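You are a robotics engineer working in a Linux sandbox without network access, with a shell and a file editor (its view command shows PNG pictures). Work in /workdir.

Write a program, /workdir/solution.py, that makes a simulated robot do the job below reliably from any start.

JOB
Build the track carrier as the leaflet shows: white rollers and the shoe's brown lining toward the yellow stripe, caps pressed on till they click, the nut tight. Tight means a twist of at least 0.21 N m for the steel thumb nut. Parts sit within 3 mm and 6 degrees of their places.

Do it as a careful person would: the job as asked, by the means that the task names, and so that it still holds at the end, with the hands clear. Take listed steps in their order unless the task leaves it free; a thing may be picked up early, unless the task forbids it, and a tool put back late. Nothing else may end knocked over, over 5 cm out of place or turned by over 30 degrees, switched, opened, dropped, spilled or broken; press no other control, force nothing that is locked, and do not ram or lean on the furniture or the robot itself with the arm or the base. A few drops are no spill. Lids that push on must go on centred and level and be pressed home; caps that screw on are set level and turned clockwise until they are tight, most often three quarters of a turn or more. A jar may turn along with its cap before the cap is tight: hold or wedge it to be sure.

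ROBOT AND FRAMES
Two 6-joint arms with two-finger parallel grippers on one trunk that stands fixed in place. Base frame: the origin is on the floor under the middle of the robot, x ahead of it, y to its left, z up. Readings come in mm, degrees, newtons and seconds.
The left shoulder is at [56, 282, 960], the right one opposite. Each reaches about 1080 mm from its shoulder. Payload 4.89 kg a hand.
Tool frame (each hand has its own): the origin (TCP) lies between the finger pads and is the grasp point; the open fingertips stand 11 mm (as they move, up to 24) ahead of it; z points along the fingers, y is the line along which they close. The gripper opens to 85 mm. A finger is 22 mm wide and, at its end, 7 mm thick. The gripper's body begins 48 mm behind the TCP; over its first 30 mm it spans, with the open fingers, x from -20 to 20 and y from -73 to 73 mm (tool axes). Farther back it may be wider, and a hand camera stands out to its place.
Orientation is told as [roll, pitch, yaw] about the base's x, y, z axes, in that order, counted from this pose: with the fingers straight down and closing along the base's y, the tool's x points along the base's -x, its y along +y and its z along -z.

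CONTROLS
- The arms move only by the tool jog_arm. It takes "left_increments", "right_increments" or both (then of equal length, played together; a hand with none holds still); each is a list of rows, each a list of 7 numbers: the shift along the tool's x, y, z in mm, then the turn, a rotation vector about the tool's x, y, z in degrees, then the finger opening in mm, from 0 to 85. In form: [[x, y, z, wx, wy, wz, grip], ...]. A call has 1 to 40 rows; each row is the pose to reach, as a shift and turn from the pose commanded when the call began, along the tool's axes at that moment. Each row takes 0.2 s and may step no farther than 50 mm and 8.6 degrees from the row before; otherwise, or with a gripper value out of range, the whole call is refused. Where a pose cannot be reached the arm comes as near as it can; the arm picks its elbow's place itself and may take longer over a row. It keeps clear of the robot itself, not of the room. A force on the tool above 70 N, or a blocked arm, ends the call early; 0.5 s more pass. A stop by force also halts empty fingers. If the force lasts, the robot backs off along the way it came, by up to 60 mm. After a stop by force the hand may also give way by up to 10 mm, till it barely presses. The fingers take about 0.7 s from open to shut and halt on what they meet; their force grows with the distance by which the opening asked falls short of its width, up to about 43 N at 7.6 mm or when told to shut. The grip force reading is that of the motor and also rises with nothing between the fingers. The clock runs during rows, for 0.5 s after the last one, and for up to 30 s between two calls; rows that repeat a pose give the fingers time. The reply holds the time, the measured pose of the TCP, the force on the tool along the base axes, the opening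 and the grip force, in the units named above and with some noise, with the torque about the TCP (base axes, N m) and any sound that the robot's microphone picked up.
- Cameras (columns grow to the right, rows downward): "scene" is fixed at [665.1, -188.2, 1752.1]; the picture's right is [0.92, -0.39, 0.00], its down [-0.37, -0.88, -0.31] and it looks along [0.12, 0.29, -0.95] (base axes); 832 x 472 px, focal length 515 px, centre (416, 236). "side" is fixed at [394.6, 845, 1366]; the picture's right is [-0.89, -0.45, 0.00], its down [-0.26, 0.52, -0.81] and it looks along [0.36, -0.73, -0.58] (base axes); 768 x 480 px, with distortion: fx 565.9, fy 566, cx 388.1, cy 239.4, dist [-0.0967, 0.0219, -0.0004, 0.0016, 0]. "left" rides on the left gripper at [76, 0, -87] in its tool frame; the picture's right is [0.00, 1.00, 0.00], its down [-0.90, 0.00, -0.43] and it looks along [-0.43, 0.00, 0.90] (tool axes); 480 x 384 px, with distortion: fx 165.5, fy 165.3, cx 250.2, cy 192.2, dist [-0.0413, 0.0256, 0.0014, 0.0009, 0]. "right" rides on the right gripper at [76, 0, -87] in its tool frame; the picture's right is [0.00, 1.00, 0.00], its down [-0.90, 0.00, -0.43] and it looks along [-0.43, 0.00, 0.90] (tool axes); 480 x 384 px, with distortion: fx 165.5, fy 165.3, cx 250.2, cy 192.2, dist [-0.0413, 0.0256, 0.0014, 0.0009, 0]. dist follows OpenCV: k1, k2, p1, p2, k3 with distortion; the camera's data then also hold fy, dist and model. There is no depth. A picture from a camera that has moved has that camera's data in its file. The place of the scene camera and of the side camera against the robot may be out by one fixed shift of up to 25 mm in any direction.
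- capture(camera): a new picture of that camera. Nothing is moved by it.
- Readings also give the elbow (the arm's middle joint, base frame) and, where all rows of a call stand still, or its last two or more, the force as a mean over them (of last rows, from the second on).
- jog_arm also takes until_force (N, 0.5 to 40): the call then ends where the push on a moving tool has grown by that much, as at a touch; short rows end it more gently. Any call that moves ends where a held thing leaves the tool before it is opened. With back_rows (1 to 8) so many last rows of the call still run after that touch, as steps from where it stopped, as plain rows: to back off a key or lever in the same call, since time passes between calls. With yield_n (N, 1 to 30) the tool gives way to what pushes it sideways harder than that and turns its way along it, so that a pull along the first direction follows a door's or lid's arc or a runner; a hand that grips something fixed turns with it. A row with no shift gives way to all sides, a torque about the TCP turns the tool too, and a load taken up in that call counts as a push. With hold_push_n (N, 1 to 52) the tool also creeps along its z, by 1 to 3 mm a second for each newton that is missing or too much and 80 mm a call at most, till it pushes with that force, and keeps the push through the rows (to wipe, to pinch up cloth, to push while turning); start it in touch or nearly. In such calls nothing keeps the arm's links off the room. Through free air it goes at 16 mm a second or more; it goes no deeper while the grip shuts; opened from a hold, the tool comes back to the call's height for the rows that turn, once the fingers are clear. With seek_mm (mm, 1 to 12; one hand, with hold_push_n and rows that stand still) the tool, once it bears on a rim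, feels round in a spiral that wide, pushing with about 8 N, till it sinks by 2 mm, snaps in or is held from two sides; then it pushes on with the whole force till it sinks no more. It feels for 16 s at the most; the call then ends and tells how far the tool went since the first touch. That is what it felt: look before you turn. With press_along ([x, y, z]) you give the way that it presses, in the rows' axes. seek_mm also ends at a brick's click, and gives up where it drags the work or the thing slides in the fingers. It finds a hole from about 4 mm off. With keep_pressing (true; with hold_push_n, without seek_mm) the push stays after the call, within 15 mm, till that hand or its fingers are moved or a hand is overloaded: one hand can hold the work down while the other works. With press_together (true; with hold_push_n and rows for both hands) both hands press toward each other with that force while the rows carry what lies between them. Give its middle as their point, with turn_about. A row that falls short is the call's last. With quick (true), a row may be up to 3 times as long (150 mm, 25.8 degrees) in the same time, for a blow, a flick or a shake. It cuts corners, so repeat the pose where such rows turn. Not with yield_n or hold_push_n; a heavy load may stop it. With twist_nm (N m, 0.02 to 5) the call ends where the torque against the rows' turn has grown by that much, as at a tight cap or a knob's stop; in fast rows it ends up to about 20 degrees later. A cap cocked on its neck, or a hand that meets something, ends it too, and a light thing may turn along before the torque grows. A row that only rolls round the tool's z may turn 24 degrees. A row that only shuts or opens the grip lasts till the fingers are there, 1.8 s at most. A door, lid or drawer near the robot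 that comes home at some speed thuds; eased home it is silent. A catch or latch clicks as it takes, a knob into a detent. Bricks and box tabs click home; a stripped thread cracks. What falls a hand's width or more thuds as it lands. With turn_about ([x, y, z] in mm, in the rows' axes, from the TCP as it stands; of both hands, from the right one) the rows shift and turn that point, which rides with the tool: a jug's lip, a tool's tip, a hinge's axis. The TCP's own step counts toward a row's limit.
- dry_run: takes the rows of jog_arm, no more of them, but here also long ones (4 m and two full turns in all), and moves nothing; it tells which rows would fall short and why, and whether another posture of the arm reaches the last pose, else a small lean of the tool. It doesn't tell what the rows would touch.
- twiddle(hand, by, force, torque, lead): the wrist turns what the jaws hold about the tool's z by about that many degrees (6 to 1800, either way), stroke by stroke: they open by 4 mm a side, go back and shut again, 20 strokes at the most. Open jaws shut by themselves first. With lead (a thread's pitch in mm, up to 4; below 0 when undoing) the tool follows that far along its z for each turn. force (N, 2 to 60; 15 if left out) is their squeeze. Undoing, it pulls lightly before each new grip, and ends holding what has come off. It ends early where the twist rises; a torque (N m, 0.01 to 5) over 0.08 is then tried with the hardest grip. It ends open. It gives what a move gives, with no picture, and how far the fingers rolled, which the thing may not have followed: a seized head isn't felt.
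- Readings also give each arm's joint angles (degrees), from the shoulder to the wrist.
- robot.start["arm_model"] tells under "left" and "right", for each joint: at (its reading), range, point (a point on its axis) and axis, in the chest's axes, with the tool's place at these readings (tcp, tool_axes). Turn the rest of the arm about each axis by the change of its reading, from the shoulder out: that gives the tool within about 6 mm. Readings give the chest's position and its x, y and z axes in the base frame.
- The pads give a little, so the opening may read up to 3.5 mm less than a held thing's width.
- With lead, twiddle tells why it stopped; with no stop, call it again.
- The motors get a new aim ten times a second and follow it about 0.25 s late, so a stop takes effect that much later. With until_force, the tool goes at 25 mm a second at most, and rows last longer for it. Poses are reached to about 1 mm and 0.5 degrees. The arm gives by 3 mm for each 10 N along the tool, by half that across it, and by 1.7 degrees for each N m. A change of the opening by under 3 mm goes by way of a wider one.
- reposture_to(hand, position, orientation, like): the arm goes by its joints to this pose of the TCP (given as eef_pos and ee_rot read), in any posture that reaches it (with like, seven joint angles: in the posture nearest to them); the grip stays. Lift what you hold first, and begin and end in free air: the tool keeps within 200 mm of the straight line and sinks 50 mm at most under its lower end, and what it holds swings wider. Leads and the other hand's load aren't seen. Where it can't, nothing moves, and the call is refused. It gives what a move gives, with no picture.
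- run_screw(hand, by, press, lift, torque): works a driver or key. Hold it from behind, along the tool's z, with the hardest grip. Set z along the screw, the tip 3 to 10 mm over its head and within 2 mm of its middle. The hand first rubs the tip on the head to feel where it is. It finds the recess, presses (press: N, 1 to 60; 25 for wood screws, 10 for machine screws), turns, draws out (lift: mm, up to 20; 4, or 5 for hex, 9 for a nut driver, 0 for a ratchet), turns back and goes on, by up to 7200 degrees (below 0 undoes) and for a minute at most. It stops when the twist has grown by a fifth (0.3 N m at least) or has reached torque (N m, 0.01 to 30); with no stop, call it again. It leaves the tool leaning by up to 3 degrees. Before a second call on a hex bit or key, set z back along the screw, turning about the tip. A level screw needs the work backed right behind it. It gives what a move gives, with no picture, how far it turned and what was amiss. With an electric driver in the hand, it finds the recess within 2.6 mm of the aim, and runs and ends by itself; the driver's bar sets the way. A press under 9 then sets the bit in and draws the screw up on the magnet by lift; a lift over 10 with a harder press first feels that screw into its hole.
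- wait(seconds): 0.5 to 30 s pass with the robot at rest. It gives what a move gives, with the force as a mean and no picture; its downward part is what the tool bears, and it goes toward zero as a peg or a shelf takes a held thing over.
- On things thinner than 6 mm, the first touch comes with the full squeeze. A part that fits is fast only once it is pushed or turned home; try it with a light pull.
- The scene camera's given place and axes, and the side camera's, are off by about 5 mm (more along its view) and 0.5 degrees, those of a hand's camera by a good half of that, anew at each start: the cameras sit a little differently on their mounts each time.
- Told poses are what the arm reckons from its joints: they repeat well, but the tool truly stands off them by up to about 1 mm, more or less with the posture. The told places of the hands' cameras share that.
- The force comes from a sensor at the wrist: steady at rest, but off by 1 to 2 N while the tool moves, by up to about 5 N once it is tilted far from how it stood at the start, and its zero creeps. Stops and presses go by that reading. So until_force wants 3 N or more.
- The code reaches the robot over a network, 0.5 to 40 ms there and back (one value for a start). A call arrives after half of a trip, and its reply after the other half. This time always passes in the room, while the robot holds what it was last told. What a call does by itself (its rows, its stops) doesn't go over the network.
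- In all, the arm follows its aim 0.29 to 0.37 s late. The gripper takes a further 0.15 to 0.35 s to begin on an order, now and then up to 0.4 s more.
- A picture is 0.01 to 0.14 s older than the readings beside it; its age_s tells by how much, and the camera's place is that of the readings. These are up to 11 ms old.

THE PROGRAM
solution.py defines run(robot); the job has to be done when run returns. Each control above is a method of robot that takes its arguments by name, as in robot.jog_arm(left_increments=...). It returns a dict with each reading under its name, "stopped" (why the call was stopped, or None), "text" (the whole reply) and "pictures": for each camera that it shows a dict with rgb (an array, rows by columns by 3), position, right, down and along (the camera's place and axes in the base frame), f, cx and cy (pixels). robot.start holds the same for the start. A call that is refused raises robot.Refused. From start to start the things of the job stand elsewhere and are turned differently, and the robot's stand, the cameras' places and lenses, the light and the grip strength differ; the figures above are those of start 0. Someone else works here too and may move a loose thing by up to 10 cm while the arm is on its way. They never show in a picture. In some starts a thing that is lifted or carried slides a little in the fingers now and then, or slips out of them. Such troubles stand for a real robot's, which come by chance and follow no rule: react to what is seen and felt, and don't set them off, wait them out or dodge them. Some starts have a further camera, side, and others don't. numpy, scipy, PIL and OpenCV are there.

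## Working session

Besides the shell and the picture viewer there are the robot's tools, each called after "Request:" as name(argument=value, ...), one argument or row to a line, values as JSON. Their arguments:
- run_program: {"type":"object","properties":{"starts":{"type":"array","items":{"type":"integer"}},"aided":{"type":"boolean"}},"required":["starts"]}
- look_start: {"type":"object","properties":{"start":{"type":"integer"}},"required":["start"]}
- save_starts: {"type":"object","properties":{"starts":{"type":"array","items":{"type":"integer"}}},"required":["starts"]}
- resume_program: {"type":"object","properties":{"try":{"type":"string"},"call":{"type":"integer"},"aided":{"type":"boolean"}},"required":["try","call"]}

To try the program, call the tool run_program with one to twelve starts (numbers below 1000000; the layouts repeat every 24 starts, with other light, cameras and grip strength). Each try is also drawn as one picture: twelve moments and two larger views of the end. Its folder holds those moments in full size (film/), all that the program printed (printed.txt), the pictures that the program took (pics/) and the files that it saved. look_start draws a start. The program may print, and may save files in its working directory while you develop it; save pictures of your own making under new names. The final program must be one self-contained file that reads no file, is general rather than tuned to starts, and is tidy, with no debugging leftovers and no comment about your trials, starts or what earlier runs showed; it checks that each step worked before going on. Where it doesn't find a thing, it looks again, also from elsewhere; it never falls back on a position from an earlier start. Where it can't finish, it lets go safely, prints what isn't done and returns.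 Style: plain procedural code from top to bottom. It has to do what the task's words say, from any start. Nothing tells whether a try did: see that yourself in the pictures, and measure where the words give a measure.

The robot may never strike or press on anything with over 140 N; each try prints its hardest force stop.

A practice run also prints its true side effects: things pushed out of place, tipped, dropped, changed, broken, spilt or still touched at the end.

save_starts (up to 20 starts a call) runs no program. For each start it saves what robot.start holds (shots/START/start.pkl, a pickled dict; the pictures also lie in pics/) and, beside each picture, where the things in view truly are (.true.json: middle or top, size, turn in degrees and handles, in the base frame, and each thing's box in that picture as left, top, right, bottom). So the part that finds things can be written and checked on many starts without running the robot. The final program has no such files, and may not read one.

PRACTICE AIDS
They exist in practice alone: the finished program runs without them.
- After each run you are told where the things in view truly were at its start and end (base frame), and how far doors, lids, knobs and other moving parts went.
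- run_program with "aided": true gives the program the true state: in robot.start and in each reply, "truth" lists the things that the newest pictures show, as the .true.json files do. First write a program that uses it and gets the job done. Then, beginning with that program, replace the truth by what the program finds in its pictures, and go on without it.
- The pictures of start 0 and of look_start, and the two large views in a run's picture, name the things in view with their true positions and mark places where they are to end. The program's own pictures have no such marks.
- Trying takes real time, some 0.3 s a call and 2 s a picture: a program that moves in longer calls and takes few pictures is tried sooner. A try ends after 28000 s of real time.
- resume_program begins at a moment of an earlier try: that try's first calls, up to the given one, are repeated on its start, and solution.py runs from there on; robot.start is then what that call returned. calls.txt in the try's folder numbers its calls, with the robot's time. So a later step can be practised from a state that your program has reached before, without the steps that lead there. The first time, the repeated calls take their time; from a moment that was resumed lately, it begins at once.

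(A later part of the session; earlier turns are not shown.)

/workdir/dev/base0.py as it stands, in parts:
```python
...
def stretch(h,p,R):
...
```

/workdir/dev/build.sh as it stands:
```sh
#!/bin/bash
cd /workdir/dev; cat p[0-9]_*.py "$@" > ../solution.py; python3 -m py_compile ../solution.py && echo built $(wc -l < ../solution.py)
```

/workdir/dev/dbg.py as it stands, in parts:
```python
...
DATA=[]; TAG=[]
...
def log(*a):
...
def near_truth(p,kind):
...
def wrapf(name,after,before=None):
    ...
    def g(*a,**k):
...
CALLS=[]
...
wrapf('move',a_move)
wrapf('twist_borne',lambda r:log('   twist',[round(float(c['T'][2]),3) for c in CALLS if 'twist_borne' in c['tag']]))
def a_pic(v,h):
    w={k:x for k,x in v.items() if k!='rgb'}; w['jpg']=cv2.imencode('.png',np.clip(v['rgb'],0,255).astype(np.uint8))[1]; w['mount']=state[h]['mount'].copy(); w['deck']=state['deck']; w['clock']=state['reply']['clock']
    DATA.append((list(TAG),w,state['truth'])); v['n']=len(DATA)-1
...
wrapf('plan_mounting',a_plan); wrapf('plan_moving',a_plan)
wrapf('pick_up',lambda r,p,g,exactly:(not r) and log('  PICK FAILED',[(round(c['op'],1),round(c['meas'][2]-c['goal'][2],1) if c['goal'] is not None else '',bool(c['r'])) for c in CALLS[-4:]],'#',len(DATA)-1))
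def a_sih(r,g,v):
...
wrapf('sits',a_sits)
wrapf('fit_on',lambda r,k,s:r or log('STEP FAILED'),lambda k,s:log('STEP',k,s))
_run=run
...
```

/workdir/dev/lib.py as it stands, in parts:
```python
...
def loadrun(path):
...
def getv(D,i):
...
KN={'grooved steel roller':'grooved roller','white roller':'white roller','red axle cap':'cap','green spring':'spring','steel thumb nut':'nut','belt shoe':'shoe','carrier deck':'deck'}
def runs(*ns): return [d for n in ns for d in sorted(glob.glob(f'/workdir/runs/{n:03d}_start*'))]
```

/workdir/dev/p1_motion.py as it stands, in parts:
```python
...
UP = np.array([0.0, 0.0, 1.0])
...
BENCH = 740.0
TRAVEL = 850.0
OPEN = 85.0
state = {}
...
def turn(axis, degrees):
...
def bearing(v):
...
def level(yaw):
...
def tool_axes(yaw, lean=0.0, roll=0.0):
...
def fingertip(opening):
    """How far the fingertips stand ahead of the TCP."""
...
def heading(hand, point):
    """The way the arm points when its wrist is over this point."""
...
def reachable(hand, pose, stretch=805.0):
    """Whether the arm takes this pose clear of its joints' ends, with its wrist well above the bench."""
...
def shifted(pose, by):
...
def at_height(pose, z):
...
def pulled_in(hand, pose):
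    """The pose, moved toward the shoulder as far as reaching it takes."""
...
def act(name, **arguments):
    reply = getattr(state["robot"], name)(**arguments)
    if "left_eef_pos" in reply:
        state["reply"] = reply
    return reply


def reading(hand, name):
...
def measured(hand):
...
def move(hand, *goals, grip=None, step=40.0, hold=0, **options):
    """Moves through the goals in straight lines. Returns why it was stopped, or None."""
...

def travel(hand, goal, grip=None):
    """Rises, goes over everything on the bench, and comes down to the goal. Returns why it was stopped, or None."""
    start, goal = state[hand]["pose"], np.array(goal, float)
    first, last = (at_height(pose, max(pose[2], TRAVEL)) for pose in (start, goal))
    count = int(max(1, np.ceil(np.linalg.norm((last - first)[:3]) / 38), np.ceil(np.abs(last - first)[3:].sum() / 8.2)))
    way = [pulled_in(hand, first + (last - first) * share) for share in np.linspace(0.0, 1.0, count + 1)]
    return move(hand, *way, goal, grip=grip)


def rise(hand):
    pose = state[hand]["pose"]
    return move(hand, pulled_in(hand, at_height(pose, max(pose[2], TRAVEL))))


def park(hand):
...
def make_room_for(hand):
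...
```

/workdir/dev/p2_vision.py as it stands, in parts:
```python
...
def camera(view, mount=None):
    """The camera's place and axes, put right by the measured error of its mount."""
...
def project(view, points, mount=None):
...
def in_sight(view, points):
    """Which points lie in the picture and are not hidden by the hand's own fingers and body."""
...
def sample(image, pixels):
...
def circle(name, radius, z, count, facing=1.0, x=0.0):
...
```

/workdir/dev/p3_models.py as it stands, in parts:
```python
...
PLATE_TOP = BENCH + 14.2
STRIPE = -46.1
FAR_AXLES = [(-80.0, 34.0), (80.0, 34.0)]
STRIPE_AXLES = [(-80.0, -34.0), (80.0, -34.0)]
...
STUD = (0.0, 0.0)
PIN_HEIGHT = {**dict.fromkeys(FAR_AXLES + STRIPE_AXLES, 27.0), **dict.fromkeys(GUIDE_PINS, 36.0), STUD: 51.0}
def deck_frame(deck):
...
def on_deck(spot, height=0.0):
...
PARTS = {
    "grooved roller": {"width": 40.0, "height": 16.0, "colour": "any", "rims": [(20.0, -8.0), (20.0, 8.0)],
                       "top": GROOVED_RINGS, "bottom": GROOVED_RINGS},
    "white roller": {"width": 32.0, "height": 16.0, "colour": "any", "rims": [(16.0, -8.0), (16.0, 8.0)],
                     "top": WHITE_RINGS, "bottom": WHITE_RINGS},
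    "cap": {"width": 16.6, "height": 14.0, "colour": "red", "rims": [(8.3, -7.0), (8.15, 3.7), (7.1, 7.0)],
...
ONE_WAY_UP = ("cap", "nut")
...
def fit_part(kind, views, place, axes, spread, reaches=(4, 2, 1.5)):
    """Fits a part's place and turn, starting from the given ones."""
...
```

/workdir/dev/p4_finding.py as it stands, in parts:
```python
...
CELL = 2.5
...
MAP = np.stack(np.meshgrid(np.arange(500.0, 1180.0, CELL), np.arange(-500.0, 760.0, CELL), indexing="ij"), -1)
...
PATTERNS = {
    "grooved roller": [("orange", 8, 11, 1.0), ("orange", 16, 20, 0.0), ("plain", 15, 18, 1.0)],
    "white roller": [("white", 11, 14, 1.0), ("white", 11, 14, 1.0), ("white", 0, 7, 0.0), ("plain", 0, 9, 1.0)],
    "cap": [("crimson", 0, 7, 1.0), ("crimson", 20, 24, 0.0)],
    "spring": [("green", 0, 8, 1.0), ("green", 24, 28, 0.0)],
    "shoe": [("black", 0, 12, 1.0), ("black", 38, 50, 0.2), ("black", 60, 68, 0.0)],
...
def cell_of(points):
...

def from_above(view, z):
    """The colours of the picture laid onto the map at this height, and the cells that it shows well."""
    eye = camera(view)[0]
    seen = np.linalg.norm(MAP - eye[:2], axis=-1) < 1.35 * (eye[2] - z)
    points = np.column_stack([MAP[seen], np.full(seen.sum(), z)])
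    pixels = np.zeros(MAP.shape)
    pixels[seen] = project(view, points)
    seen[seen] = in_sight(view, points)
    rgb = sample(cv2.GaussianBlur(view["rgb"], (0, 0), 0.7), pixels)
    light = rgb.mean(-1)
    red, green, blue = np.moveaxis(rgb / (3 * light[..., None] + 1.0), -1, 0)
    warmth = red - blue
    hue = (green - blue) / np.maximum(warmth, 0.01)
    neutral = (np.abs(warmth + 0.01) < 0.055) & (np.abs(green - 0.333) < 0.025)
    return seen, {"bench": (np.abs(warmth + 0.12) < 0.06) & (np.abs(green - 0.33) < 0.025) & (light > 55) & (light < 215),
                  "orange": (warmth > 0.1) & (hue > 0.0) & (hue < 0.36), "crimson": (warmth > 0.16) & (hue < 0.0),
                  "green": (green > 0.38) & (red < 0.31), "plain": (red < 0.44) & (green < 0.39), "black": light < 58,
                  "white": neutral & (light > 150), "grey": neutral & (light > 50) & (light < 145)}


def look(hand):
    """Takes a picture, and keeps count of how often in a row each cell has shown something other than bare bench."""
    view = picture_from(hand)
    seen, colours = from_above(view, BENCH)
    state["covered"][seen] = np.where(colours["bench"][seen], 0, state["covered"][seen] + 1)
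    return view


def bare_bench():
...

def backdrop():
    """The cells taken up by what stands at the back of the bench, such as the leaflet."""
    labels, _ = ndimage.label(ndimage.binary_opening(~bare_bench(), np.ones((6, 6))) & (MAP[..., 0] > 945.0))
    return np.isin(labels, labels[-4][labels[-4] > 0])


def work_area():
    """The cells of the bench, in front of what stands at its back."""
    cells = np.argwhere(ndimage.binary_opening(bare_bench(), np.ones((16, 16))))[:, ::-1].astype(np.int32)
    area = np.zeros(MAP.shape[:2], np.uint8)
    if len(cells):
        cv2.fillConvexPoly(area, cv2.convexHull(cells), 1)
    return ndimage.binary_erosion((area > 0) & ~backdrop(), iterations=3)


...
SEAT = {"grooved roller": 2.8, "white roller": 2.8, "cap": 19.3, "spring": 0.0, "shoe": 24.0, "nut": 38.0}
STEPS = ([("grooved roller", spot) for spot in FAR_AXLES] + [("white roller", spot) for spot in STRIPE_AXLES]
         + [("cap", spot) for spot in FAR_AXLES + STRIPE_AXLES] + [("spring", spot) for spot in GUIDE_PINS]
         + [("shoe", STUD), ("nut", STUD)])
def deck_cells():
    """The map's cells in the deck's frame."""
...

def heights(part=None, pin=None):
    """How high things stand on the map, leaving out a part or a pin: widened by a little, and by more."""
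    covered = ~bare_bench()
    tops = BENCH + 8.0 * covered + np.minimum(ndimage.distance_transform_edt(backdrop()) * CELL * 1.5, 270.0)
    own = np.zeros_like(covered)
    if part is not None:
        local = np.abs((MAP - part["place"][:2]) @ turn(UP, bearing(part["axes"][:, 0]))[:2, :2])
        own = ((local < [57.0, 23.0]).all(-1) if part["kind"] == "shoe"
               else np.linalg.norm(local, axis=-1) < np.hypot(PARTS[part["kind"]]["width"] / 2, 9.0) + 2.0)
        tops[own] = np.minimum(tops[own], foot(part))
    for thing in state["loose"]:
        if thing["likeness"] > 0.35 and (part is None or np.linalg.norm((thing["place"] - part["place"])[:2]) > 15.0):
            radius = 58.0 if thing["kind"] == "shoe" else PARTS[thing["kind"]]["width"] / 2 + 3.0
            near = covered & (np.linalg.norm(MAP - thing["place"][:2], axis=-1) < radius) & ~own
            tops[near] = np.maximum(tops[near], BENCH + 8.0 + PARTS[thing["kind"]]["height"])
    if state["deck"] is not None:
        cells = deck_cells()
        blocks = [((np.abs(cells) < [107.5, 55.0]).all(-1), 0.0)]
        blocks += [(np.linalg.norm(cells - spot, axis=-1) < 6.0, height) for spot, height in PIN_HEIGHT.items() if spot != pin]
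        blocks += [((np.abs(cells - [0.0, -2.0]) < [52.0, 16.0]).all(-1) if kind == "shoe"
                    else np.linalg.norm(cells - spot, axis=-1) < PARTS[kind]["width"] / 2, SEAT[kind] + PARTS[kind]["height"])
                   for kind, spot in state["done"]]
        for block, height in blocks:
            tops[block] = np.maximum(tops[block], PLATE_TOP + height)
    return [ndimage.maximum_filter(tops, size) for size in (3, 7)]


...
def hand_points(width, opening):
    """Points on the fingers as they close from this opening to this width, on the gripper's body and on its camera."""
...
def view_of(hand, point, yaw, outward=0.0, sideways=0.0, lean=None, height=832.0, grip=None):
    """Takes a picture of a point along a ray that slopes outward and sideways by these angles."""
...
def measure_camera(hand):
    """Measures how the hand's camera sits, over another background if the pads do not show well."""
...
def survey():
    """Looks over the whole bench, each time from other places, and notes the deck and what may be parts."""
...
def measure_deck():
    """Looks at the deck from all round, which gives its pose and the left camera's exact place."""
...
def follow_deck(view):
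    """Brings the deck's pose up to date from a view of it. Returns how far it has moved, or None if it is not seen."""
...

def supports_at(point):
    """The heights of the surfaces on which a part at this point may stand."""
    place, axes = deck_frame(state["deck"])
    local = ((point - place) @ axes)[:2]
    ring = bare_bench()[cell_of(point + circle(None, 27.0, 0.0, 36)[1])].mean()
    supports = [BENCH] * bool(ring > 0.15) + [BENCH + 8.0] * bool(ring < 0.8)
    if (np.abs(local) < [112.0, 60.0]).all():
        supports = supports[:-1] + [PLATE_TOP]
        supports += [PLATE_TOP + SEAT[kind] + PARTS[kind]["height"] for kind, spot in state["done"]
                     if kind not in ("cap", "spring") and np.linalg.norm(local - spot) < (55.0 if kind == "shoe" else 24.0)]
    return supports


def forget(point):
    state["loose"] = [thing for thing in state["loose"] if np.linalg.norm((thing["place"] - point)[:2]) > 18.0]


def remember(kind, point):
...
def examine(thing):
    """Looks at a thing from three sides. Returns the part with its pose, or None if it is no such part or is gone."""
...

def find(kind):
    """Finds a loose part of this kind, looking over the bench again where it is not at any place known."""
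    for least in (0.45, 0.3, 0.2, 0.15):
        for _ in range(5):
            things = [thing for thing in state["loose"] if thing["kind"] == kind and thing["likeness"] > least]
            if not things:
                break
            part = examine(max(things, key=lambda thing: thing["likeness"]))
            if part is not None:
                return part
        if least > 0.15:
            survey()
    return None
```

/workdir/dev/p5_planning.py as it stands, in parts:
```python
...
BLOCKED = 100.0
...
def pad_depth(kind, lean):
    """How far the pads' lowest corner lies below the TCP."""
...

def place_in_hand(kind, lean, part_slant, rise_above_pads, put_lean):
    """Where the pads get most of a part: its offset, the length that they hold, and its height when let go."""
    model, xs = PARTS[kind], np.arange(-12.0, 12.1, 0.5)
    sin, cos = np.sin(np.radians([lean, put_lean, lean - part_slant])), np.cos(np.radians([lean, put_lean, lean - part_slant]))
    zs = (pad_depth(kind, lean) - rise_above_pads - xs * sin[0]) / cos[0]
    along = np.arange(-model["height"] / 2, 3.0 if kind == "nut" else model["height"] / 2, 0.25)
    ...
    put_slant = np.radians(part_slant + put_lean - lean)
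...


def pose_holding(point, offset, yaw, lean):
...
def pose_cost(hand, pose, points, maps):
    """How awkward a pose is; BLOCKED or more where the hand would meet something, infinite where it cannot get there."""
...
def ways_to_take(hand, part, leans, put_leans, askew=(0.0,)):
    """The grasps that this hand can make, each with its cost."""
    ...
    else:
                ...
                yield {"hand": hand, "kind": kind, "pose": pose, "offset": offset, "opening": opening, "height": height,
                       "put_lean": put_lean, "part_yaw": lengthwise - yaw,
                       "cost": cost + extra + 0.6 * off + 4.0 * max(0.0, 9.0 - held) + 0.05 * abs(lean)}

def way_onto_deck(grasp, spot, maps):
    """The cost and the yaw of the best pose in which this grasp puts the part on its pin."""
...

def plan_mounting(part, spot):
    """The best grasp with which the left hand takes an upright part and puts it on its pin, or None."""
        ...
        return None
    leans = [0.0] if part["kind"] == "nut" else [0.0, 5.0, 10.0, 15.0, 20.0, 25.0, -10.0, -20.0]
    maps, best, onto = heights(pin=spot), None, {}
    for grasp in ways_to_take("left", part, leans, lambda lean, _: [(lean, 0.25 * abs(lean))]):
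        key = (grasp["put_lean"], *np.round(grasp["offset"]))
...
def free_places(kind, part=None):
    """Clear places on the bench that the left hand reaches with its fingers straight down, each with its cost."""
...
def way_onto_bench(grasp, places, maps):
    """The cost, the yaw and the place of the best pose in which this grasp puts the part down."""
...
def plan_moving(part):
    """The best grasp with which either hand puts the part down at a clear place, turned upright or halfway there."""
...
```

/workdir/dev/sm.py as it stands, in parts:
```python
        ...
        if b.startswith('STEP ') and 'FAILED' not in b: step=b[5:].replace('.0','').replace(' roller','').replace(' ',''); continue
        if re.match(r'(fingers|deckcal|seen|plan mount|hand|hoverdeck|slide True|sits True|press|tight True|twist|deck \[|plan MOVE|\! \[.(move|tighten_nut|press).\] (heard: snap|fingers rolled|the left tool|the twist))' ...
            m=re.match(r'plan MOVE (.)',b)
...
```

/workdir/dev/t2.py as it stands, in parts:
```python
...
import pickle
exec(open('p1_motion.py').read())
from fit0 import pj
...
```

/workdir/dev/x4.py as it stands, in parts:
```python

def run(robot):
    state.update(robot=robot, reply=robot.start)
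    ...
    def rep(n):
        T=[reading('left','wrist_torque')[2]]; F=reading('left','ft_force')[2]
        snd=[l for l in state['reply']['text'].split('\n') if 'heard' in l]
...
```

Request:
resume_program(
  try="012_start3",
  call=406,
  aided=true,
)

```text
start 3: the program ran to its end; ended at 785 s after 64 calls; force stops 0; side effects: cb nut is still touched; picture: runs/014_start3/film.png
truly, at the start (base frame, mm): carrier deck middle [902.0, 162.0, 773.0], turned -118.0 degrees; grooved steel roller middle [965.0, 346.0, 753.0], turned 154.0 degrees; grooved steel roller middle [694.0, 195.0, 748.0], turned 91.0 degrees; white roller middle [831.0, 504.0, 753.0], turned 155.0 degrees; white roller middle [735.0, 514.0, 748.0], turned 53.0 degrees; green spring middle [685.0, 80.0, 752.0], turned 63.0 degrees; green spring middle [759.0, 172.0, 752.0], turned 128.0 degrees; belt shoe middle [686.0, 354.0, 747.0], turned -136.0 degrees; red axle cap middle [772.0, -161.0, 755.0], turned -14.0 degrees; red axle cap middle [674.0, -13.0, 747.0], turned -179.0 degrees; red axle cap middle [932.0, -218.0, 747.0], turned 160.0 degrees; red axle cap middle [965.0, -30.0, 747.0], turned 173.0 degrees; steel thumb nut middle [652.0, -170.0, 747.0], turned 116.0 degrees; kit board middle [825.0, -110.0, 744.0], turned -90.0 degrees
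truly, at the end (base frame, mm): carrier deck middle [903.0, 163.0, 773.0], turned -119.0 degrees; grooved steel roller middle [894.0, 76.0, 765.0], turned 141.0 degrees; grooved steel roller middle [971.0, 217.0, 765.0], turned 131.0 degrees; white roller middle [911.0, 249.0, 765.0], turned 72.0 degrees; white roller middle [835.0, 108.0, 765.0], turned 33.0 degrees; green spring middle [920.0, 194.0, 766.0], turned 108.0 degrees; green spring middle [886.0, 131.0, 766.0], turned 161.0 degrees; belt shoe middle [901.0, 163.0, 785.0], turned -118.0 degrees; red axle cap middle [835.0, 109.0, 781.0], turned -30.0 degrees; red axle cap middle [911.0, 249.0, 781.0], turned -156.0 degrees; red axle cap middle [971.0, 217.0, 781.0], turned -164.0 degrees; red axle cap middle [894.0, 76.0, 781.0], turned -173.0 degrees; steel thumb nut middle [903.0, 163.0, 799.0], turned 91.0 degrees; kit board middle [881.0, 406.0, 744.0], turned -97.0 degrees; leaflet middle [1197.0, 111.0, 873.0], turned -85.0 degrees; kit board middle [825.0, -112.0, 744.0], turned -90.0 degrees
open [821.2   2. ] [-0.01 -0.02 -0.01 -0.01] -0.6 41.2 (-118.0, 225.0) []
shut [821.1   2. ] [ 0.04 -0.05  0.06 -0.05] 0.7 26.8 (-118.0, 225.0) []
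push [820.9   2. ] [-0.01 -0.05  0.02  0.02] 9.3 26.8 (-118.0, 225.0) []
-3 [ 8.205e+02 -8.000e-01] [0.35 0.2  0.14 0.13] 9.6 27.2 (-118.0, 224.0) []
-3 [820.3  -3.6] [0.4  0.15 0.17 0.14] 9.1 27.2 (-118.0, 221.0) []
-3 [820.   -6.4] [0.38 0.26 0.13 0.17] 11.4 27.2 (-118.0, 219.0) []
-3 [820.   -9.6] [0.37 0.32 0.24 0.14] 10.4 27.2 (-118.0, 216.0) []
-3 [819.8 -12.7] [0.48 0.21 0.19 0.18] 8.8 27.2 (-118.0, 214.0) []
-3 [819.6 -15.6] [0.56 0.37 0.22 0.18] 8.7 27.5 (-118.0, 212.0) []
-3 [819.1 -18.5] [0.48 0.21 0.13 0.12] 10.2 27.5 (-118.0, 211.0) []
-3 [818.7 -21.6] [0.42 0.25 0.2  0.16] 8.7 27.5 (-119.0, 211.0) []
-3 [818.4 -24.5] [0.37 0.27 0.17 0.19] 11.1 28.0 (-119.0, 211.0) []
-3 [818.1 -27.5] [0.34 0.27 0.22 0.2 ] 8.7 28.0 (-119.0, 210.0) []
```

```bash
cd /workdir/dev; python - <<'E'
s=open('p1_motion.py').read()
s=s.replace('''    if "left_eef_pos" in reply:
        state["reply"] = reply
    return reply
''','''    if "left_eef_pos" in reply:
        state["reply"] = reply
    state["clicks"] += any(line.startswith("heard") and ("snap" in line or "click" in line) for line in reply["text"].splitlines())
    return reply
''')
s=s.replace('''def travel(hand, goal, grip=None):''','''def glide(hand, *goals, grip=None):
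    """A move through free air. Where the hand then stands shows how far the arm's aim has drifted, as after a press."""
    stopped = move(hand, *goals, grip=grip)
    drift = measured(hand) - state[hand]["pose"]
    state[hand]["pose"] = state[hand]["pose"] + drift * (1.0 if np.linalg.norm(drift[:3]) > 2.0 else 0.35)
    return stopped


def travel(hand, goal, grip=None):''')
s=s.replace("    return move(hand, *way, goal, grip=grip)","    return glide(hand, *way, goal, grip=grip)")
s=s.replace("    return move(hand, pulled_in(hand, at_height(pose, max(pose[2], TRAVEL))))","    return glide(hand, pulled_in(hand, at_height(pose, max(pose[2], TRAVEL))))")
open('p1_motion.py','w').write(s)

s=open('p4_finding.py').read()
a=s.index('def backdrop():'); b=s.index('def work_area():')
s=s[:a]+'''def backdrop():
    """How far each cell lies inside what stands at the back of the bench, such as the leaflet; zero elsewhere."""
    covered = ndimage.binary_opening(~bare_bench(), np.ones((6, 6)))
    labels, _ = ndimage.label(covered & (MAP[..., 0] > 945.0))
    return np.isin(labels, labels[-4][labels[-4] > 0]) * ndimage.distance_transform_edt(covered) * CELL


'''+s[b:]
s=s.replace("(area > 0) & ~backdrop(), iterations=3","(area > 0) & (backdrop() == 0), iterations=3")
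s=s.replace("np.minimum(ndimage.distance_transform_edt(backdrop()) * CELL * 1.5, 270.0)","np.minimum(1.75 * backdrop(), 270.0)")
s=s.replace('''def heights(part=None, pin=None):''','''def over_plate(point, margin=0.0):
    place, axes = deck_frame(state["deck"])
    return bool((np.abs((point - place) @ axes)[:2] < np.add(PLATE, margin)).all())


def heights(part=None, pin=None):''')
s=s.replace("((np.abs(cells) < [107.5, 55.0]).all(-1), 0.0)","((np.abs(cells) < PLATE).all(-1), 0.0)")
a=s.index('def supports_at(point):'); b=s.index('def forget(point):')
s=s[:a]+'''def supports_at(point):
    """The heights of the surfaces on which a part at this point may stand."""
    ring = bare_bench()[cell_of(point + circle(None, 27.0, 0.0, 36)[1])].mean()
    supports = [BENCH] * bool(ring > 0.15) + [BENCH + 8.0] * bool(ring < 0.8)
    if over_plate(point, 5.0):
        supports = supports[:-1] + [PLATE_TOP]
        supports += [PLATE_TOP + SEAT[kind] + PARTS[kind]["height"] for kind, spot in state["done"] if kind not in ("cap", "spring")
                     and np.linalg.norm((point - on_deck(spot))[:2]) < (55.0 if kind == "shoe" else 24.0)]
    return supports


'''+s[b:]
a=s.index('def find(kind):')
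s=s[:a]+'''def find(kind):
    """Finds a loose part of this kind, first any that lies on the deck. Where it finds none, it looks over the bench again."""
    for least in (0.4, 0.25, 0.15, 0.15):
        for _ in range(5):
            things = [thing for thing in state["loose"] if thing["kind"] == kind and thing["likeness"] > least]
            if not things:
                break
            part = examine(max(things, key=lambda thing: thing["likeness"] * (1 + over_plate(thing["place"], 20.0))))
            if part is not None:
                return part
        survey()
    return None
'''
open('p4_finding.py','w').write(s)

s=open('p3_models.py').read()
s=s.replace("STRIPE = -46.1\n","PLATE = (107.5, 55.0)\nSTRIPE = -46.1\n")
open('p3_models.py','w').write(s)

s=open('p5_planning.py').read()
s+='''

def plan_pulling():
    """A pose in which a hand grips the stud, and the shift that draws the deck over clear bench toward the left arm."""
    stud = on_deck(STUD, PIN_HEIGHT[STUD] - 5.0)
    inward = bearing(SHOULDER["left"] - stud)
    beside = ~(np.abs(deck_cells()) < np.add(PLATE, 10.0)).all(-1) & ~bare_bench()

    def in_the_way(shift):
        return np.sum(beside & (np.abs(deck_cells() - shift @ deck_frame(state["deck"])[1][:, :2]) < PLATE).all(-1))

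    shift = min((30.0 * level(inward + off) for off in (0, 20, -20, 40, -40, 60, -60)), key=in_the_way)
    maps, points = heights(pin=STUD), hand_points(8.0, 24.0)
    poses = [(hand, pose_holding(stud, [0.0, 0.0, pad_depth("cap", lean) - 5.0], yaw, lean))
             for hand in SHOULDER for yaw in yaws_for(hand, stud) for lean in (0.0, 10.0, 20.0, 30.0)]
    cost, hand, pose = min(((pose_cost(hand, pose, points, maps) + 0.3 * pose[4], hand, pose) for hand, pose in poses
                            if reachable(hand, shifted(pose, shift))), key=lambda way: way[0], default=(np.inf, None, None))
    return (hand, pose, shift) if cost < BLOCKED else None
'''
open('p5_planning.py','w').write(s)
E
cat > p6_handling.py <<'E'


# ---------------------------------------------------------------- handling the parts

# How far above its seat a part may stop and be on its pin all the same; caps and the nut go home later.
SLACK = {"grooved roller": 8.0, "white roller": 8.0, "cap": 4.0, "spring": 8.0, "shoe": 8.0, "nut": 9.6}
THREAD_PITCH = 1.25
SNUG, TIGHT = 0.25, 0.27


def holding(grasp):
    return abs(reading(grasp["hand"], "opening") - PARTS[grasp["kind"]]["width"]) < 2.6


def let_go(hand, opening):
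    move(hand, grip=opening, hold=1)
    rise(hand)


def told_error(view):
    """How far the tool's place in the pictures lies from the place that the arm reads."""
    return view["tcp"] - view["pose"][:3]


def reach_down(hand, pose, opening):
    """Comes down from above with open fingers, feeling its way over the last stretch. Tells whether it got there."""
    stopped = travel(hand, shifted(pose, 26.0 * UP), grip=opening) or move(hand, pose, step=5.0, until_force=6.0)
    if stopped and np.linalg.norm((measured(hand) - pose)[:3]) > 2.5:
        rise(hand)
        return False
    return True


def pick_up(part, grasp, exactly):
    """Takes the part and lifts it. Where it matters exactly how it is held, a last look comes first."""
    hand, (yaw, lean) = grasp["hand"], grasp["pose"][3:5]
    make_room_for(hand)
    place = part["place"]
    if exactly:
        view = view_of(hand, place, yaw, lean, lean=lean, grip=grasp["opening"])
        again = fit_part(part["kind"], [view], place, part["axes"], [3, 3, 0, 0, 0, 2 * (part["kind"] == "shoe")])
        if again["match"] < 0.3 or np.linalg.norm(again["place"] - place) > 4.0:
            return False
        place = again["place"] - told_error(view)
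    if not reach_down(hand, pose_holding(place, grasp["offset"], yaw, lean), grasp["opening"]):
        return False
    move(hand, grip=0.0)
    if not holding(grasp):
        let_go(hand, max(grasp["opening"], min(OPEN, reading(hand, "opening") + 8.0)))
        return False
    grasp["offset"][[0, 2]] = ((place - reading(hand, "eef_pos")) @ tool_axes(yaw, lean))[[0, 2]]
    forget(place)
    rise(hand)
    return True


def put_down(grasp):
    """Sets the held part down at the grasp's place on the bench. Tells whether it was still in the hand there."""
    hand = grasp["hand"]
    pose = pose_holding(grasp["place"] + grasp["height"] * UP, grasp["offset"], grasp["put_yaw"], grasp["put_lean"])
    if holding(grasp):
        travel(hand, shifted(pose, 14.0 * UP))
    arrived = holding(grasp)
    if arrived:
        move(hand, shifted(pose, -1.0 * UP), step=2.5, until_force=4.0)
        remember(grasp["kind"], grasp["place"] + 8.0 * UP)
    let_go(hand, PARTS[grasp["kind"]]["width"] + 12.0)
    return arrived


def set_aside(grasp):
    """Puts a part that could not go on back on the bench."""
    cost, grasp["put_yaw"], grasp["place"] = way_onto_bench(grasp, free_places(grasp["kind"]), heights())
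    if not np.isfinite(cost):
        grasp["put_yaw"] = grasp["pose"][3]
        grasp["place"] = grasp["pose"][:3] + tool_axes(*grasp["pose"][3:]) @ grasp["offset"] - grasp["height"] * UP
    return put_down(grasp)


def pull_deck():
    """Draws the deck a little nearer by its stud. Tells whether a hand could get at it."""
    plan = plan_pulling()
    if plan is None:
        return False
    hand, pose, shift = plan
    make_room_for(hand)
    if reach_down(hand, pose, 24.0):
        move(hand, grip=0.0)
        move(hand, shifted(pose, shift), step=4.0, until_force=20.0)
        let_go(hand, 24.0)
    return look_at_deck(STUD, heading("left", pose)) is not None


def press(newtons, rows, *goals, **options):
    """Presses straight down with the left hand."""
    down = [float(v) for v in tool_axes(*state["left"]["pose"][3:]).T @ -UP]
    return move("left", *goals, hold=rows, hold_push_n=newtons, press_along=down, **options)


def slid_down(grasp, view):
    """How far the held part has slid down between the fingers, as this view shows it."""
    place = view["tcp"] + view["axes"] @ grasp["offset"]
    axes = turn(UP, view["pose"][3] + 180.0 * np.round(grasp["part_yaw"] / 180.0))
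    fits = [fit_part(grasp["kind"], [view], place - drop * UP, axes, [0.1, 0.1, 3, 0, 0, 0]) for drop in (0.0, 4.0, 8.0)]
    slid = place[2] - max(fits, key=lambda fit: fit["match"])["place"][2]
    return slid if slid > 2.5 else 0.0


def line_up(grasp, spot):
    """Looks at the deck and at the held part. Returns the pose that seats the part on its pin, or None."""
    kind, lean = grasp["kind"], grasp["put_lean"]
    for _ in range(3):
        if not holding(grasp):
            return None
        view = view_of("left", on_deck(STUD), grasp["put_yaw"], lean + 10.0, lean=lean, height=TRAVEL)
        moved = follow_deck(view)
        if moved is None or not holding(grasp):
            return None
        if moved > 4.0 or kind == "shoe":
            cost, grasp["put_yaw"] = way_onto_deck(grasp, spot, heights(pin=spot))
            if cost >= BLOCKED:
                return None
        if moved <= 4.0:
            point = on_deck(spot, SEAT[kind] + PARTS[kind]["height"] / 2 + slid_down(grasp, view)) - told_error(view)
            return pose_holding(point, grasp["offset"], grasp["put_yaw"], lean)
    return None


def slide_on(grasp, seated, spot):
    """Lowers the part onto its pin, feeling for it where it bears on a rim. Tells whether it went all the way."""
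    kind, clicks = grasp["kind"], state["clicks"]
    pin_top = shifted(seated, (PIN_HEIGHT[spot] - SEAT[kind]) * UP)

    def above_seat():
        return reading("left", "eef_pos")[2] - seated[2]

    def home():
        return above_seat() < SLACK[kind] or state["clicks"] > clicks

    travel("left", shifted(pin_top, 8.0 * UP))
    if not holding(grasp):
        return False
    way = [shifted(pin_top, 4.0 * UP), shifted(seated, -5.0 * UP)]
    for _ in range(3):
        if not move("left", *way, step=2.5, until_force=7.0) or not holding(grasp):
            return False
        stuck_at = above_seat()
        if not home():
            press(8.0, 4)
        if not home() and above_seat() > stuck_at - 2.0:
            press(8.0, 3, seek_mm=3.0)
        if home():
            return True
        way = [at_height(state["left"]["pose"], seated[2] - 5.0)]
    return False


def put_on(grasp, spot):
    """Puts the held part on its pin, pressing a cap till it clicks. Tells whether it is known to be back on the bench instead."""
    kind, clicks = grasp["kind"], state["clicks"]
    for _ in range(2):
        seated = line_up(grasp, spot)
        if seated is None:
            break
        if slide_on(grasp, seated, spot):
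            for newtons in (16.0, 21.0) if kind == "cap" else ():
                if state["clicks"] == clicks:
                    press(newtons, 6)
            let_go("left", PARTS[kind]["width"] + 9.0)
            return False
        rise("left")
    return holding(grasp) and set_aside(grasp)


def look_at_deck(spot, yaw):
    """A slanting view of a pin with the deck's pose brought up to date, from other sides if need be; or None."""
    for off in (0.0, 50.0, -50.0):
        view = view_of("left", on_deck(np.array(spot) * 0.75), yaw + off, 28.0, height=TRAVEL, grip=OPEN)
        if follow_deck(view) is not None:
            return view
    return None


def height_on_pin(kind, spot, view):
    """How far above its seat a part of this kind shows on this pin; infinite where there is none."""
    if view is None:
        return np.inf
    seat, axes = on_deck(spot, SEAT[kind] + PARTS[kind]["height"] / 2), deck_frame(state["deck"])[1]
    fits = [fit_part(kind, [view], seat + lift * UP, axes, [0.1, 0.1, 2, 0, 0, 0]) for lift in (0.0, 4.0, 8.0)]
    part = max(fits, key=lambda fit: fit["match"])
    return part["place"][2] - seat[2] if part["match"] > 0.22 else np.inf


def press_cap_home(grasp, spot, view):
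    """Presses a cap that lies on its axle with the shut fingertips."""
    lean = grasp["put_lean"]
    top = on_deck(spot, SEAT["cap"] + PARTS["cap"]["height"]) - told_error(view)
    pose = pose_holding(top, [9.0 * np.sign(lean), 0.0, fingertip(0.0)], grasp["put_yaw"], lean)
    travel("left", shifted(pose, 14.0 * UP), grip=0.0)
    move("left", shifted(pose, -3.0 * UP), step=2.5, until_force=7.0)
    press(24.0, 10)
    rise("left")


def twist_borne():
    """Turns the nut on with the hardest grip, pressing so that the deck stays put. Returns the twist it bears, in N m."""
    zero, twists = reading("left", "wrist_torque")[2], []
    move("left", grip=0.0)
    press(10.0, 4)
    while len(twists) < 4 or (len(twists) < 8 and np.median(twists[-3:]) < TIGHT):
        press(10.0, 1, state["left"]["pose"] - [0.0, 0.0, 0.0, 3.0, 0.0, 0.0])
        twists.append(reading("left", "wrist_torque")[2] - zero)
    return np.median(twists[-3:])


def twiddle(degrees, **options):
    reply = act("twiddle", hand="left", by=degrees, force=15.0, lead=float(np.copysign(THREAD_PITCH, degrees)), **options)
    state["left"].update(pose=measured("left"), grip=float(reading("left", "opening")))
    return reply["stopped"]


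def tighten_nut(grasp, view):
    """Runs the nut down the stud and tightens it. Tells whether it then bears the twist asked for."""
    point = on_deck(STUD, SEAT["nut"] + PARTS["nut"]["height"] / 2 + 4.0) - told_error(view)
    pose = pose_holding(point, grasp["offset"] * [0, 0, 1], heading("left", point), 0.0)
    if not reach_down("left", pose, grasp["opening"]):
        return False
    for _ in range(4):
        if twiddle(1080.0, torque=SNUG):
            break
        move("left", at_height(state["left"]["pose"], pose[2]))
    tight = twist_borne() > TIGHT
    let_go("left", grasp["opening"])
    return tight


def make_fast(grasp, spot, clicks):
    """Looks whether the part is on its pin, finishes what a cap or the nut still needs, and looks whether it sits."""
    kind, yaw = grasp["kind"], grasp["put_yaw"]
    view = look_at_deck(spot, yaw)
    if height_on_pin(kind, spot, view) < 14.0:
        if kind == "cap" and state["clicks"] == clicks:
            press_cap_home(grasp, spot, view)
            view = look_at_deck(spot, yaw)
        if kind == "nut":
            if not any(view is not None and tighten_nut(grasp, view) or (view := look_at_deck(spot, yaw)) is None for _ in range(3)):
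                return False
            view = look_at_deck(spot, yaw)
    return height_on_pin(kind, spot, view) < 3.0 or height_on_pin(kind, spot, look_at_deck(spot, yaw + 40.0)) < 3.0


def fit_on(kind, spot):
    """One step of the leaflet: finds a part, brings it within reach and upright, and puts it on."""
    moves = 0
    for _ in range(12):
        part = find(kind)
        if part is None:
            return False
        grasp, clicks = plan_mounting(part, spot), state["clicks"]
        if grasp is not None:
            if not pick_up(part, grasp, exactly=True) or put_on(grasp, spot):
                continue
            if make_fast(grasp, spot, clicks):
                return True
            survey()
        elif moves >= 1 and part["handy"]:
            if not pull_deck():
                return False
        else:
            grasp = plan_moving(part)
            if grasp is None:
                return False
            if pick_up(part, grasp, exactly=False):
                moves += 1
                if not put_down(grasp):
                    survey()
    return False


def run(robot):
    state.update(robot=robot, reply=robot.start, deck=None, loose=[], done=[], surveys=0, clicks=0,
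                 covered=np.full(MAP.shape[:2], 2))
    for hand in SHOULDER:
        state[hand] = {"grip": OPEN, "mount": np.zeros(6)}
        state[hand]["pose"] = measured(hand)
    measure_camera("left")
    measure_camera("right")
    if any(survey() and measure_deck() for _ in range(3)):
        for kind, spot in STEPS:
            if not fit_on(kind, spot):
                break
            state["done"].append((kind, spot))
    park("left")
    park("right")
    for kind, spot in STEPS[len(state["done"]):]:
        print("Not done:", kind, "at", spot)
E
python - <<'E'
s=open('/workdir/dev/p6_handling.py').read()
old=s[s.index('def make_fast('):s.index('def run(robot):')]
new='''def make_fast(grasp, spot, clicks):
    """Looks whether the part is on its pin, finishes what a cap or the nut still needs, and looks whether it sits."""
    kind, fast = grasp["kind"], grasp["kind"] not in ONE_WAY_UP or state["clicks"] > clicks
    for off in (0.0, 40.0, -40.0, 0.0):
        view = look_at_deck(spot, grasp["put_yaw"] + off)
        height = height_on_pin(kind, spot, view)
        if fast and height < 3.0:
            return True
        if kind in ONE_WAY_UP and height < 14.0:
            fast = press_cap_home(grasp, spot, view) if kind == "cap" else tighten_nut(grasp, view)
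    return False


def within_reach(kind, spot):
    """Whether the left hand can get over this pin, leaning as far as this kind of part allows."""
    point = on_deck(spot, TRAVEL - PLATE_TOP)
    return reachable("left", [*point, heading("left", point), max(mounting_leans(kind)) * 0.8, 0.0], stretch=800.0)


def fit_on(kind, spot):
    """One step of the leaflet: finds a part, brings it within reach and upright, and puts it on."""
    for _ in range(12):
        if not within_reach(kind, spot):
            if not pull_deck():
                return False
            continue
        part = find(kind)
        if part is None:
            return False
        grasp, clicks = plan_mounting(part, spot), state["clicks"]
        if grasp is None:
            grasp = plan_moving(part)
            if grasp is None:
                return False
            if pick_up(part, grasp, exactly=False) and not put_down(grasp):
                survey()
        elif pick_up(part, grasp, exactly=True) and not put_on(grasp, spot):
            if make_fast(grasp, spot, clicks):
                return True
            survey()
    return False


'''
s=s.replace(old,new)
s=s.replace('''    """Presses a cap that lies on its axle with the shut fingertips."""''','''    """Presses a cap that lies on its axle with the shut fingertips. Tells whether it bore the push."""''')
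s=s.replace('''    press(24.0, 10)
    rise("left")
''','''    press(24.0, 10)
    borne = reading("left", "ft_force")[2] > 18.0
    rise("left")
    return borne
''')
open('/workdir/dev/p6_handling.py','w').write(s)
s=open('/workdir/dev/p5_planning.py').read()
s=s.replace('''def plan_mounting(part, spot):''','''def mounting_leans(kind):
    return [0.0] if kind == "nut" else [0.0, 5.0, 10.0, 15.0, 20.0, 25.0, -10.0, -20.0]


def plan_mounting(part, spot):''')
s=s.replace('''    leans = [0.0] if part["kind"] == "nut" else [0.0, 5.0, 10.0, 15.0, 20.0, 25.0, -10.0, -20.0]
''','')
s=s.replace('ways_to_take("left", part, leans, lambda','ways_to_take("left", part, mounting_leans(part["kind"]), lambda')
open('/workdir/dev/p5_planning.py','w').write(s)
E
cat > t8.py <<'E'
exec(open('lib.py').read())
from lay import things
# reach of the pins in all layouts
bad=[]
for s in range(24):
    t=[t for t in things(s) if t['name']=='carrier deck'][0]; state['deck']=np.array([*t['centre'][:2],PLATE_TOP,t['yaw']])
    bad+=[(s,k,sp) for k,sp in STEPS if not within_reach(k,sp)]
print('out of reach',bad)
res={}
for r in runs(11,12):
    D=loadrun(r)
    for i,(tag,w,tr) in enumerate(D):
        if not ('sits' in tag or 'look_at_deck' in tag): continue
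        v=getv(D,i); state['deck']=w['deck'].copy()
        if follow_deck(v) is None: print('no deck',r[-8:],i); continue
        for k,sp in STEPS:
            seat=on_deck(sp,SEAT[k]+PARTS[k]['height']/2)
            if np.linalg.norm((seat-v['tcp'])[:2])>75 or not in_sight(v,seat+circle(None,PARTS[k]['width']/2,0,8)[1]).all(): continue
            here=[KN[t['name']] for t in tr if t['name'] in KN and t['name']!='carrier deck' and np.linalg.norm((np.array(t['centre'])-seat)[:2])<5]
            if 'roller' in k and 'cap' in here: continue
            if k=='spring' and any(t['name']=='belt shoe' and t['centre'][2]>770 for t in tr): continue
            if k=='shoe' and 'nut' in here: continue
            axes=deck_frame(state['deck'])[1]
            fits=[fit_part(k,[v],seat+l*UP,axes,[.1,.1,2,0,0,0]) for l in (0,4.,8.)]
            p=max(fits,key=lambda f:f['match']); res.setdefault((k,k in here),[]).append((p['match'],p['place'][2]-seat[2]))
for k in sorted(res):
    a=np.array(res[k]); print(k,len(a),'match',np.percentile(a[:,0],[0,10,50,90,100]),'dz',np.percentile(a[:,1],[0,10,50,90,100]))
E
python t8.py
```

```text
out of reach []
('cap', False) 46 match [0.   0.01 0.02 0.15 0.29] dz [-6.9  -5.13  1.99  8.    8.  ]
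('cap', True) 43 match [0.3  0.34 0.57 0.81 0.83] dz [-2.01 -1.34 -0.58 -0.11  1.21]
('grooved roller', True) 12 match [0.48 0.53 0.62 0.68 0.7 ] dz [-1.08 -0.95  0.01  0.47  0.71]
('nut', False) 26 match [0.09 0.12 0.2  0.27 0.28] dz [-5.16 -3.58 -1.9   0.21 10.33]
('nut', True) 2 match [0.45 0.45 0.45 0.45 0.45] dz [-0.8  -0.78 -0.68 -0.58 -0.55]
('shoe', False) 28 match [0.01 0.01 0.03 0.07 0.21] dz [-2.86  1.25  5.94  8.92 14.66]
('shoe', True) 2 match [0.8  0.81 0.85 0.89 0.9 ] dz [-0.94 -0.91 -0.75 -0.6  -0.56]
('spring', False) 51 match [0.02 0.04 0.1  0.14 0.18] dz [-2.09 -1.55  0.03  8.84 12.8 ]
('spring', True) 9 match [0.28 0.28 0.33 0.38 0.41] dz [-5.29 -5.06 -1.91  4.67  9.12]
('white roller', False) 12 match [0.08 0.11 0.14 0.2  0.22] dz [-1.38 -0.93  1.56  3.49  5.13]
('white roller', True) 23 match [0.52 0.57 0.64 0.69 0.75] dz [-1.35 -0.46  0.09  0.46  0.69]
```

```bash
cd /workdir/dev; python - <<'E'
s=open('p4_finding.py').read()
a=s.index('def from_above('); b=s.index('def look(hand):')
s=s[:a]+'''def named_colours(rgb):
    light = rgb.mean(-1)
    red, green, blue = np.moveaxis(rgb / (3 * light[..., None] + 1.0), -1, 0)
    warmth = red - blue
    hue = (green - blue) / np.maximum(warmth, 0.01)
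    neutral = (np.abs(warmth + 0.01) < 0.055) & (np.abs(green - 0.333) < 0.025)
    return {"bench": (np.abs(warmth + 0.12) < 0.06) & (np.abs(green - 0.33) < 0.025) & (light > 55) & (light < 215),
            "orange": (warmth > 0.1) & (hue > 0.0) & (hue < 0.36), "crimson": (warmth > 0.16) & (hue < 0.0),
            "green": (green > 0.38) & (red < 0.31), "plain": (red < 0.44) & (green < 0.39), "black": light < 58,
            "white": neutral & (light > 150), "grey": neutral & (light > 50) & (light < 145)}


def from_above(view, z):
    """The cells of the map that the picture shows well, and their colours if it is laid onto the map at this height."""
    eye = camera(view)[0]
    seen = np.linalg.norm(MAP - eye[:2], axis=-1) < 1.35 * (eye[2] - z)
    points = np.column_stack([MAP[seen], np.full(seen.sum(), z)])
    pixels = np.zeros(MAP.shape)
    pixels[seen] = project(view, points)
    seen[seen] = in_sight(view, points)
    return seen, named_colours(sample(cv2.GaussianBlur(view["rgb"], (0, 0), 0.7), pixels))


def colour_share(part, view):
    """For a cap or a spring: how much of it shows its colour in this view."""
    body = np.vstack([circle(None, 3.0, -share * PARTS[part["kind"]]["height"], 8)[1] for share in (0.15, 0.3)])
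    colours = named_colours(sample(view["rgb"], project(view, part["place"] + body @ part["axes"].T)))
    return float(colours[PATTERNS[part["kind"]][0][0]].mean())


'''+s[b:]
open('p4_finding.py','w').write(s)
s=open('p6_handling.py').read()
s=s.replace('''    return part["place"][2] - seat[2] if part["match"] > 0.22 else np.inf
''','''    there = colour_share(part, view) > 0.6 if kind in ("cap", "spring") else part["match"] > 0.33
    return part["place"][2] - seat[2] if there else np.inf
''')
s=s.replace('''        if fast and height < 3.0:
''','''        if fast and height < (11.0 if kind == "spring" else 3.0):
''')
s=s.replace('''    if not reach_down("left", pose, grasp["opening"]):
        return False
    for _ in range(4):
        if twiddle(1080.0, torque=SNUG):
            break
        move("left", at_height(state["left"]["pose"], pose[2]))
    tight = twist_borne() > TIGHT
    let_go("left", grasp["opening"])
    return tight
''','''    if not reach_down("left", pose, grasp["opening"]):
        return False
    move("left", grip=PARTS["nut"]["width"] - 4.0)
    tight = False
    if holding(grasp) and reading("left", "gripper_force") > 5.0:
        for _ in range(4):
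            reply = act("twiddle", hand="left", by=1080.0, force=15.0, torque=SNUG, lead=THREAD_PITCH)
            state["left"].update(pose=measured("left"), grip=float(reading("left", "opening")))
            if reply["stopped"]:
                break
            move("left", at_height(state["left"]["pose"], pose[2]))
        tight = twist_borne() > TIGHT
    let_go("left", grasp["opening"])
    return tight
''')
s=s.replace('holding(grasp) and reading("left", "gripper_force") > 5.0','holding(grasp)')
a=s.index('def twiddle(degrees'); b=s.index('def tighten_nut(')
s=s[:a]+s[b:]
open('p6_handling.py','w').write(s)
s=open('t8.py').read()
s=s.replace("append((p['match'],","append((colour_share(p,v) if k in('cap','spring') else p['match'],")
s+='''
res={}
for r in runs(11,12):
    D=loadrun(r)
    for i,(tag,w,tr) in enumerate(D):
        if 'line_up' not in tag or 'view_of' not in tag: continue
        c=[t for t in tr if t['name'] in KN and t['name']!='carrier deck' and np.linalg.norm(np.array(t['centre'])-w['tcp'])<35]
        if not c: continue
        v=getv(D,i); t=c[0]; k=KN[t['name']]
        off=(np.array(t['centre'])-v['tcp'])@v['axes']; off[1]=np.round(off[1]/2)*2*(k=='shoe')
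        place=v['tcp']+v['axes']@off; axes=turn(UP,t['yaw']) if k=='shoe' else np.eye(3)
        for true in (0,5):
            fits=[fit_part(k,[v],place+(true-d)*UP,axes,[.1,.1,3,0,0,0]) for d in (0,4.,8.)]
            p=max(fits,key=lambda f:f['match']); res.setdefault((k,true),[]).append((p['match'],place[2]-p['place'][2]))
for k in sorted(res):
    a=np.array(res[k]); print('slid',k,len(a),'match',np.percentile(a[:,0],[0,50,100]),'err',np.percentile(a[:,1],[0,10,50,90,100]))
'''
open('t8.py','w').write(s)
E
python t8.py | grep -v "^('[gnw]\|^('sh"
```

```text
out of reach []
('cap', False) 46 match [0. 0. 0. 0. 0.] dz [-6.9  -5.13  1.99  8.    8.  ]
('cap', True) 43 match [1. 1. 1. 1. 1.] dz [-2.01 -1.34 -0.58 -0.11  1.21]
('spring', False) 51 match [0. 0. 0. 0. 0.] dz [-2.09 -1.55  0.03  8.84 12.8 ]
('spring', True) 9 match [0.38 0.68 1.   1.   1.  ] dz [-5.29 -5.06 -1.91  4.67  9.12]
slid ('cap', 0) 24 match [0.45 0.61 0.77] err [-1.35 -0.58  0.26  1.46  2.26]
slid ('cap', 5) 24 match [0.45 0.61 0.77] err [-1.39 -0.55  0.23  1.45  2.19]
slid ('grooved roller', 0) 43 match [0.44 0.53 0.64] err [-1.61 -1.13 -0.53  0.17  1.52]
slid ('grooved roller', 5) 43 match [0.44 0.53 0.64] err [-1.65 -1.25 -0.51  0.16  1.53]
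slid ('nut', 0) 2 match [0.54 0.65 0.75] err [-0.55 -0.38  0.32  1.02  1.19]
slid ('nut', 5) 2 match [0.54 0.65 0.76] err [-0.63 -0.45  0.26  0.97  1.15]
slid ('shoe', 0) 2 match [0.24 0.28 0.32] err [ 2.71  3.72  7.77 11.83 12.84]
slid ('shoe', 5) 2 match [0.24 0.24 0.25] err [-0.04  0.2   1.18  2.16  2.41]
slid ('spring', 0) 55 match [0.2  0.29 0.43] err [-0.33  0.19  1.06  2.04  3.22]
slid ('spring', 5) 55 match [0.2  0.29 0.44] err [-0.36  0.22  1.03  1.99  3.2 ]
slid ('white roller', 0) 25 match [0.41 0.56 0.61] err [-1.66 -1.23 -0.12  0.79  1.13]
slid ('white roller', 5) 25 match [0.41 0.56 0.61] err [-1.71 -1.21 -0.1   0.77  1.13]
```

```bash
cd /workdir/dev; python - <<'E'
s=open('p6_handling.py').read()
s=s.replace('there = colour_share(part, view) > 0.6 if kind','there = max(colour_share(fit, view) for fit in fits) > 0.4 if kind')
s=s.replace("slid if slid > 2.5 else 0.0","slid if slid > 3.0 else 0.0")
open('p6_handling.py','w').write(s)
s=open('dbg.py').read()
a=s.index("wrapf('twist_borne'"); b=s.index("def a_pic(")
s=s[:a]+"wrapf('twist_borne',lambda r:log('   twist',round(r,2),[round(float(c['T'][2]),2) for c in CALLS if 'twist_borne' in c['tag']]))\n"+s[b:]
a=s.index("wrapf('pick_up'")
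s=s[:a]+'''wrapf('pick_up',lambda r,p,g,exactly:(not r) and log('  PICK FAILED',[(round(c['op'],1),round(float(c['meas'][2]-c['goal'][2]),1) if c['goal'] is not None else '',int(bool(c['r']))) for c in CALLS[-3:]],state['lastfit'][0][:2],round(state['lastfit'][1],2),'#',len(DATA)-1))
def a_sih(r,g,v):
    t=near_truth(v['tcp'],g['kind']); tt=((np.array(t['centre'])-v['tcp'])@v['axes']-g['offset'],t['tilt']) if t else ''
    log('   SLID' if r or (t and tt[0][2]>2.5) else '   hand',round(r,1),'op',v['opening'],'#',v['n'],tt)
wrapf('slid_down',a_sih)
_fo=fit_outlines
def fit_outlines(s,start,spread,reaches,*a):
    r=_fo(s,start,spread,reaches,*a); state['lastfit']=(r[0]-start,r[1])
    if TAG and TAG[-1]=='follow_deck' and (r[1]<.5 or np.abs(r[0]-start).max()>1.5): log('   deck',r[0]-start,round(r[1],2),'#',s[0][0]['n'])
    return r
wrapf('follow_deck',lambda r,v:(r is None or r>4) and log('   DECK MOVED',r and round(r,1),state['deck'],'#',v['n']))
for n in ('spot_deck','view_of','look_at_deck','reach_down','glide'): wrapf(n,None)
wrapf('put_down',lambda r,g:r or log('  LOST ON THE WAY')); wrapf('set_aside',lambda r,g:log('  SET ASIDE'))
wrapf('line_up',lambda r,g,s:r is None and log('  LINE UP FAILED',reading('left','opening')))
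wrapf('pull_deck',lambda r:log('  PULLED',r,state['deck']))
wrapf('press_cap_home',lambda r,*a:log('  PRESSED HOME',r))
def rel(g,seated): return (reading('left','eef_pos')-seated[:3])@turn(UP,seated[3])
def b_slide(g,seated,spot): state['cur']=(g,seated)
wrapf('slide_on',lambda r,g,s,sp:log('   slide',r,rel(g,s),'F',reading('left','ft_force')@turn(UP,s[3]),'op',reading('left','opening')),b_slide)
wrapf('press',lambda r,n,rows,*a,**k:'twist_borne' in TAG or log('    press',n,k,rel(*state['cur']),'F',reading('left','ft_force')),lambda n,rows,*a,**k:k and log('    BEARS',rel(*state['cur'])))
wrapf('tighten_nut',lambda r,*a:log('   tight',r))
def a_sits(r,kind,spot,v):
    t=near_truth(on_deck(spot,20),kind); log('   onpin' if r<(11 if kind=='spring' else 3) or (kind=='nut' and r<10) else '   NOT ON PIN',round(r,1),round(state['lastfit'][1],2),'#',len(DATA)-1,(t['foot_top_z'][0],t['tilt']) if t else '')
wrapf('height_on_pin',a_sits)
wrapf('make_fast',None); wrapf('put_on',None)
'''+s[s.index("wrapf('fit_on'"):]
open('dbg.py','w').write(s)
s=open('sm.py').read()
s=s.replace("hoverdeck|slide True|sits True|","slide True|onpin|")
open('sm.py','w').write(s)
E
./build.sh dbg.py; python -m pyflakes ../solution.py 2>&1 | head
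```

```text
built 1498
python3.13: No module named pyflakes
```

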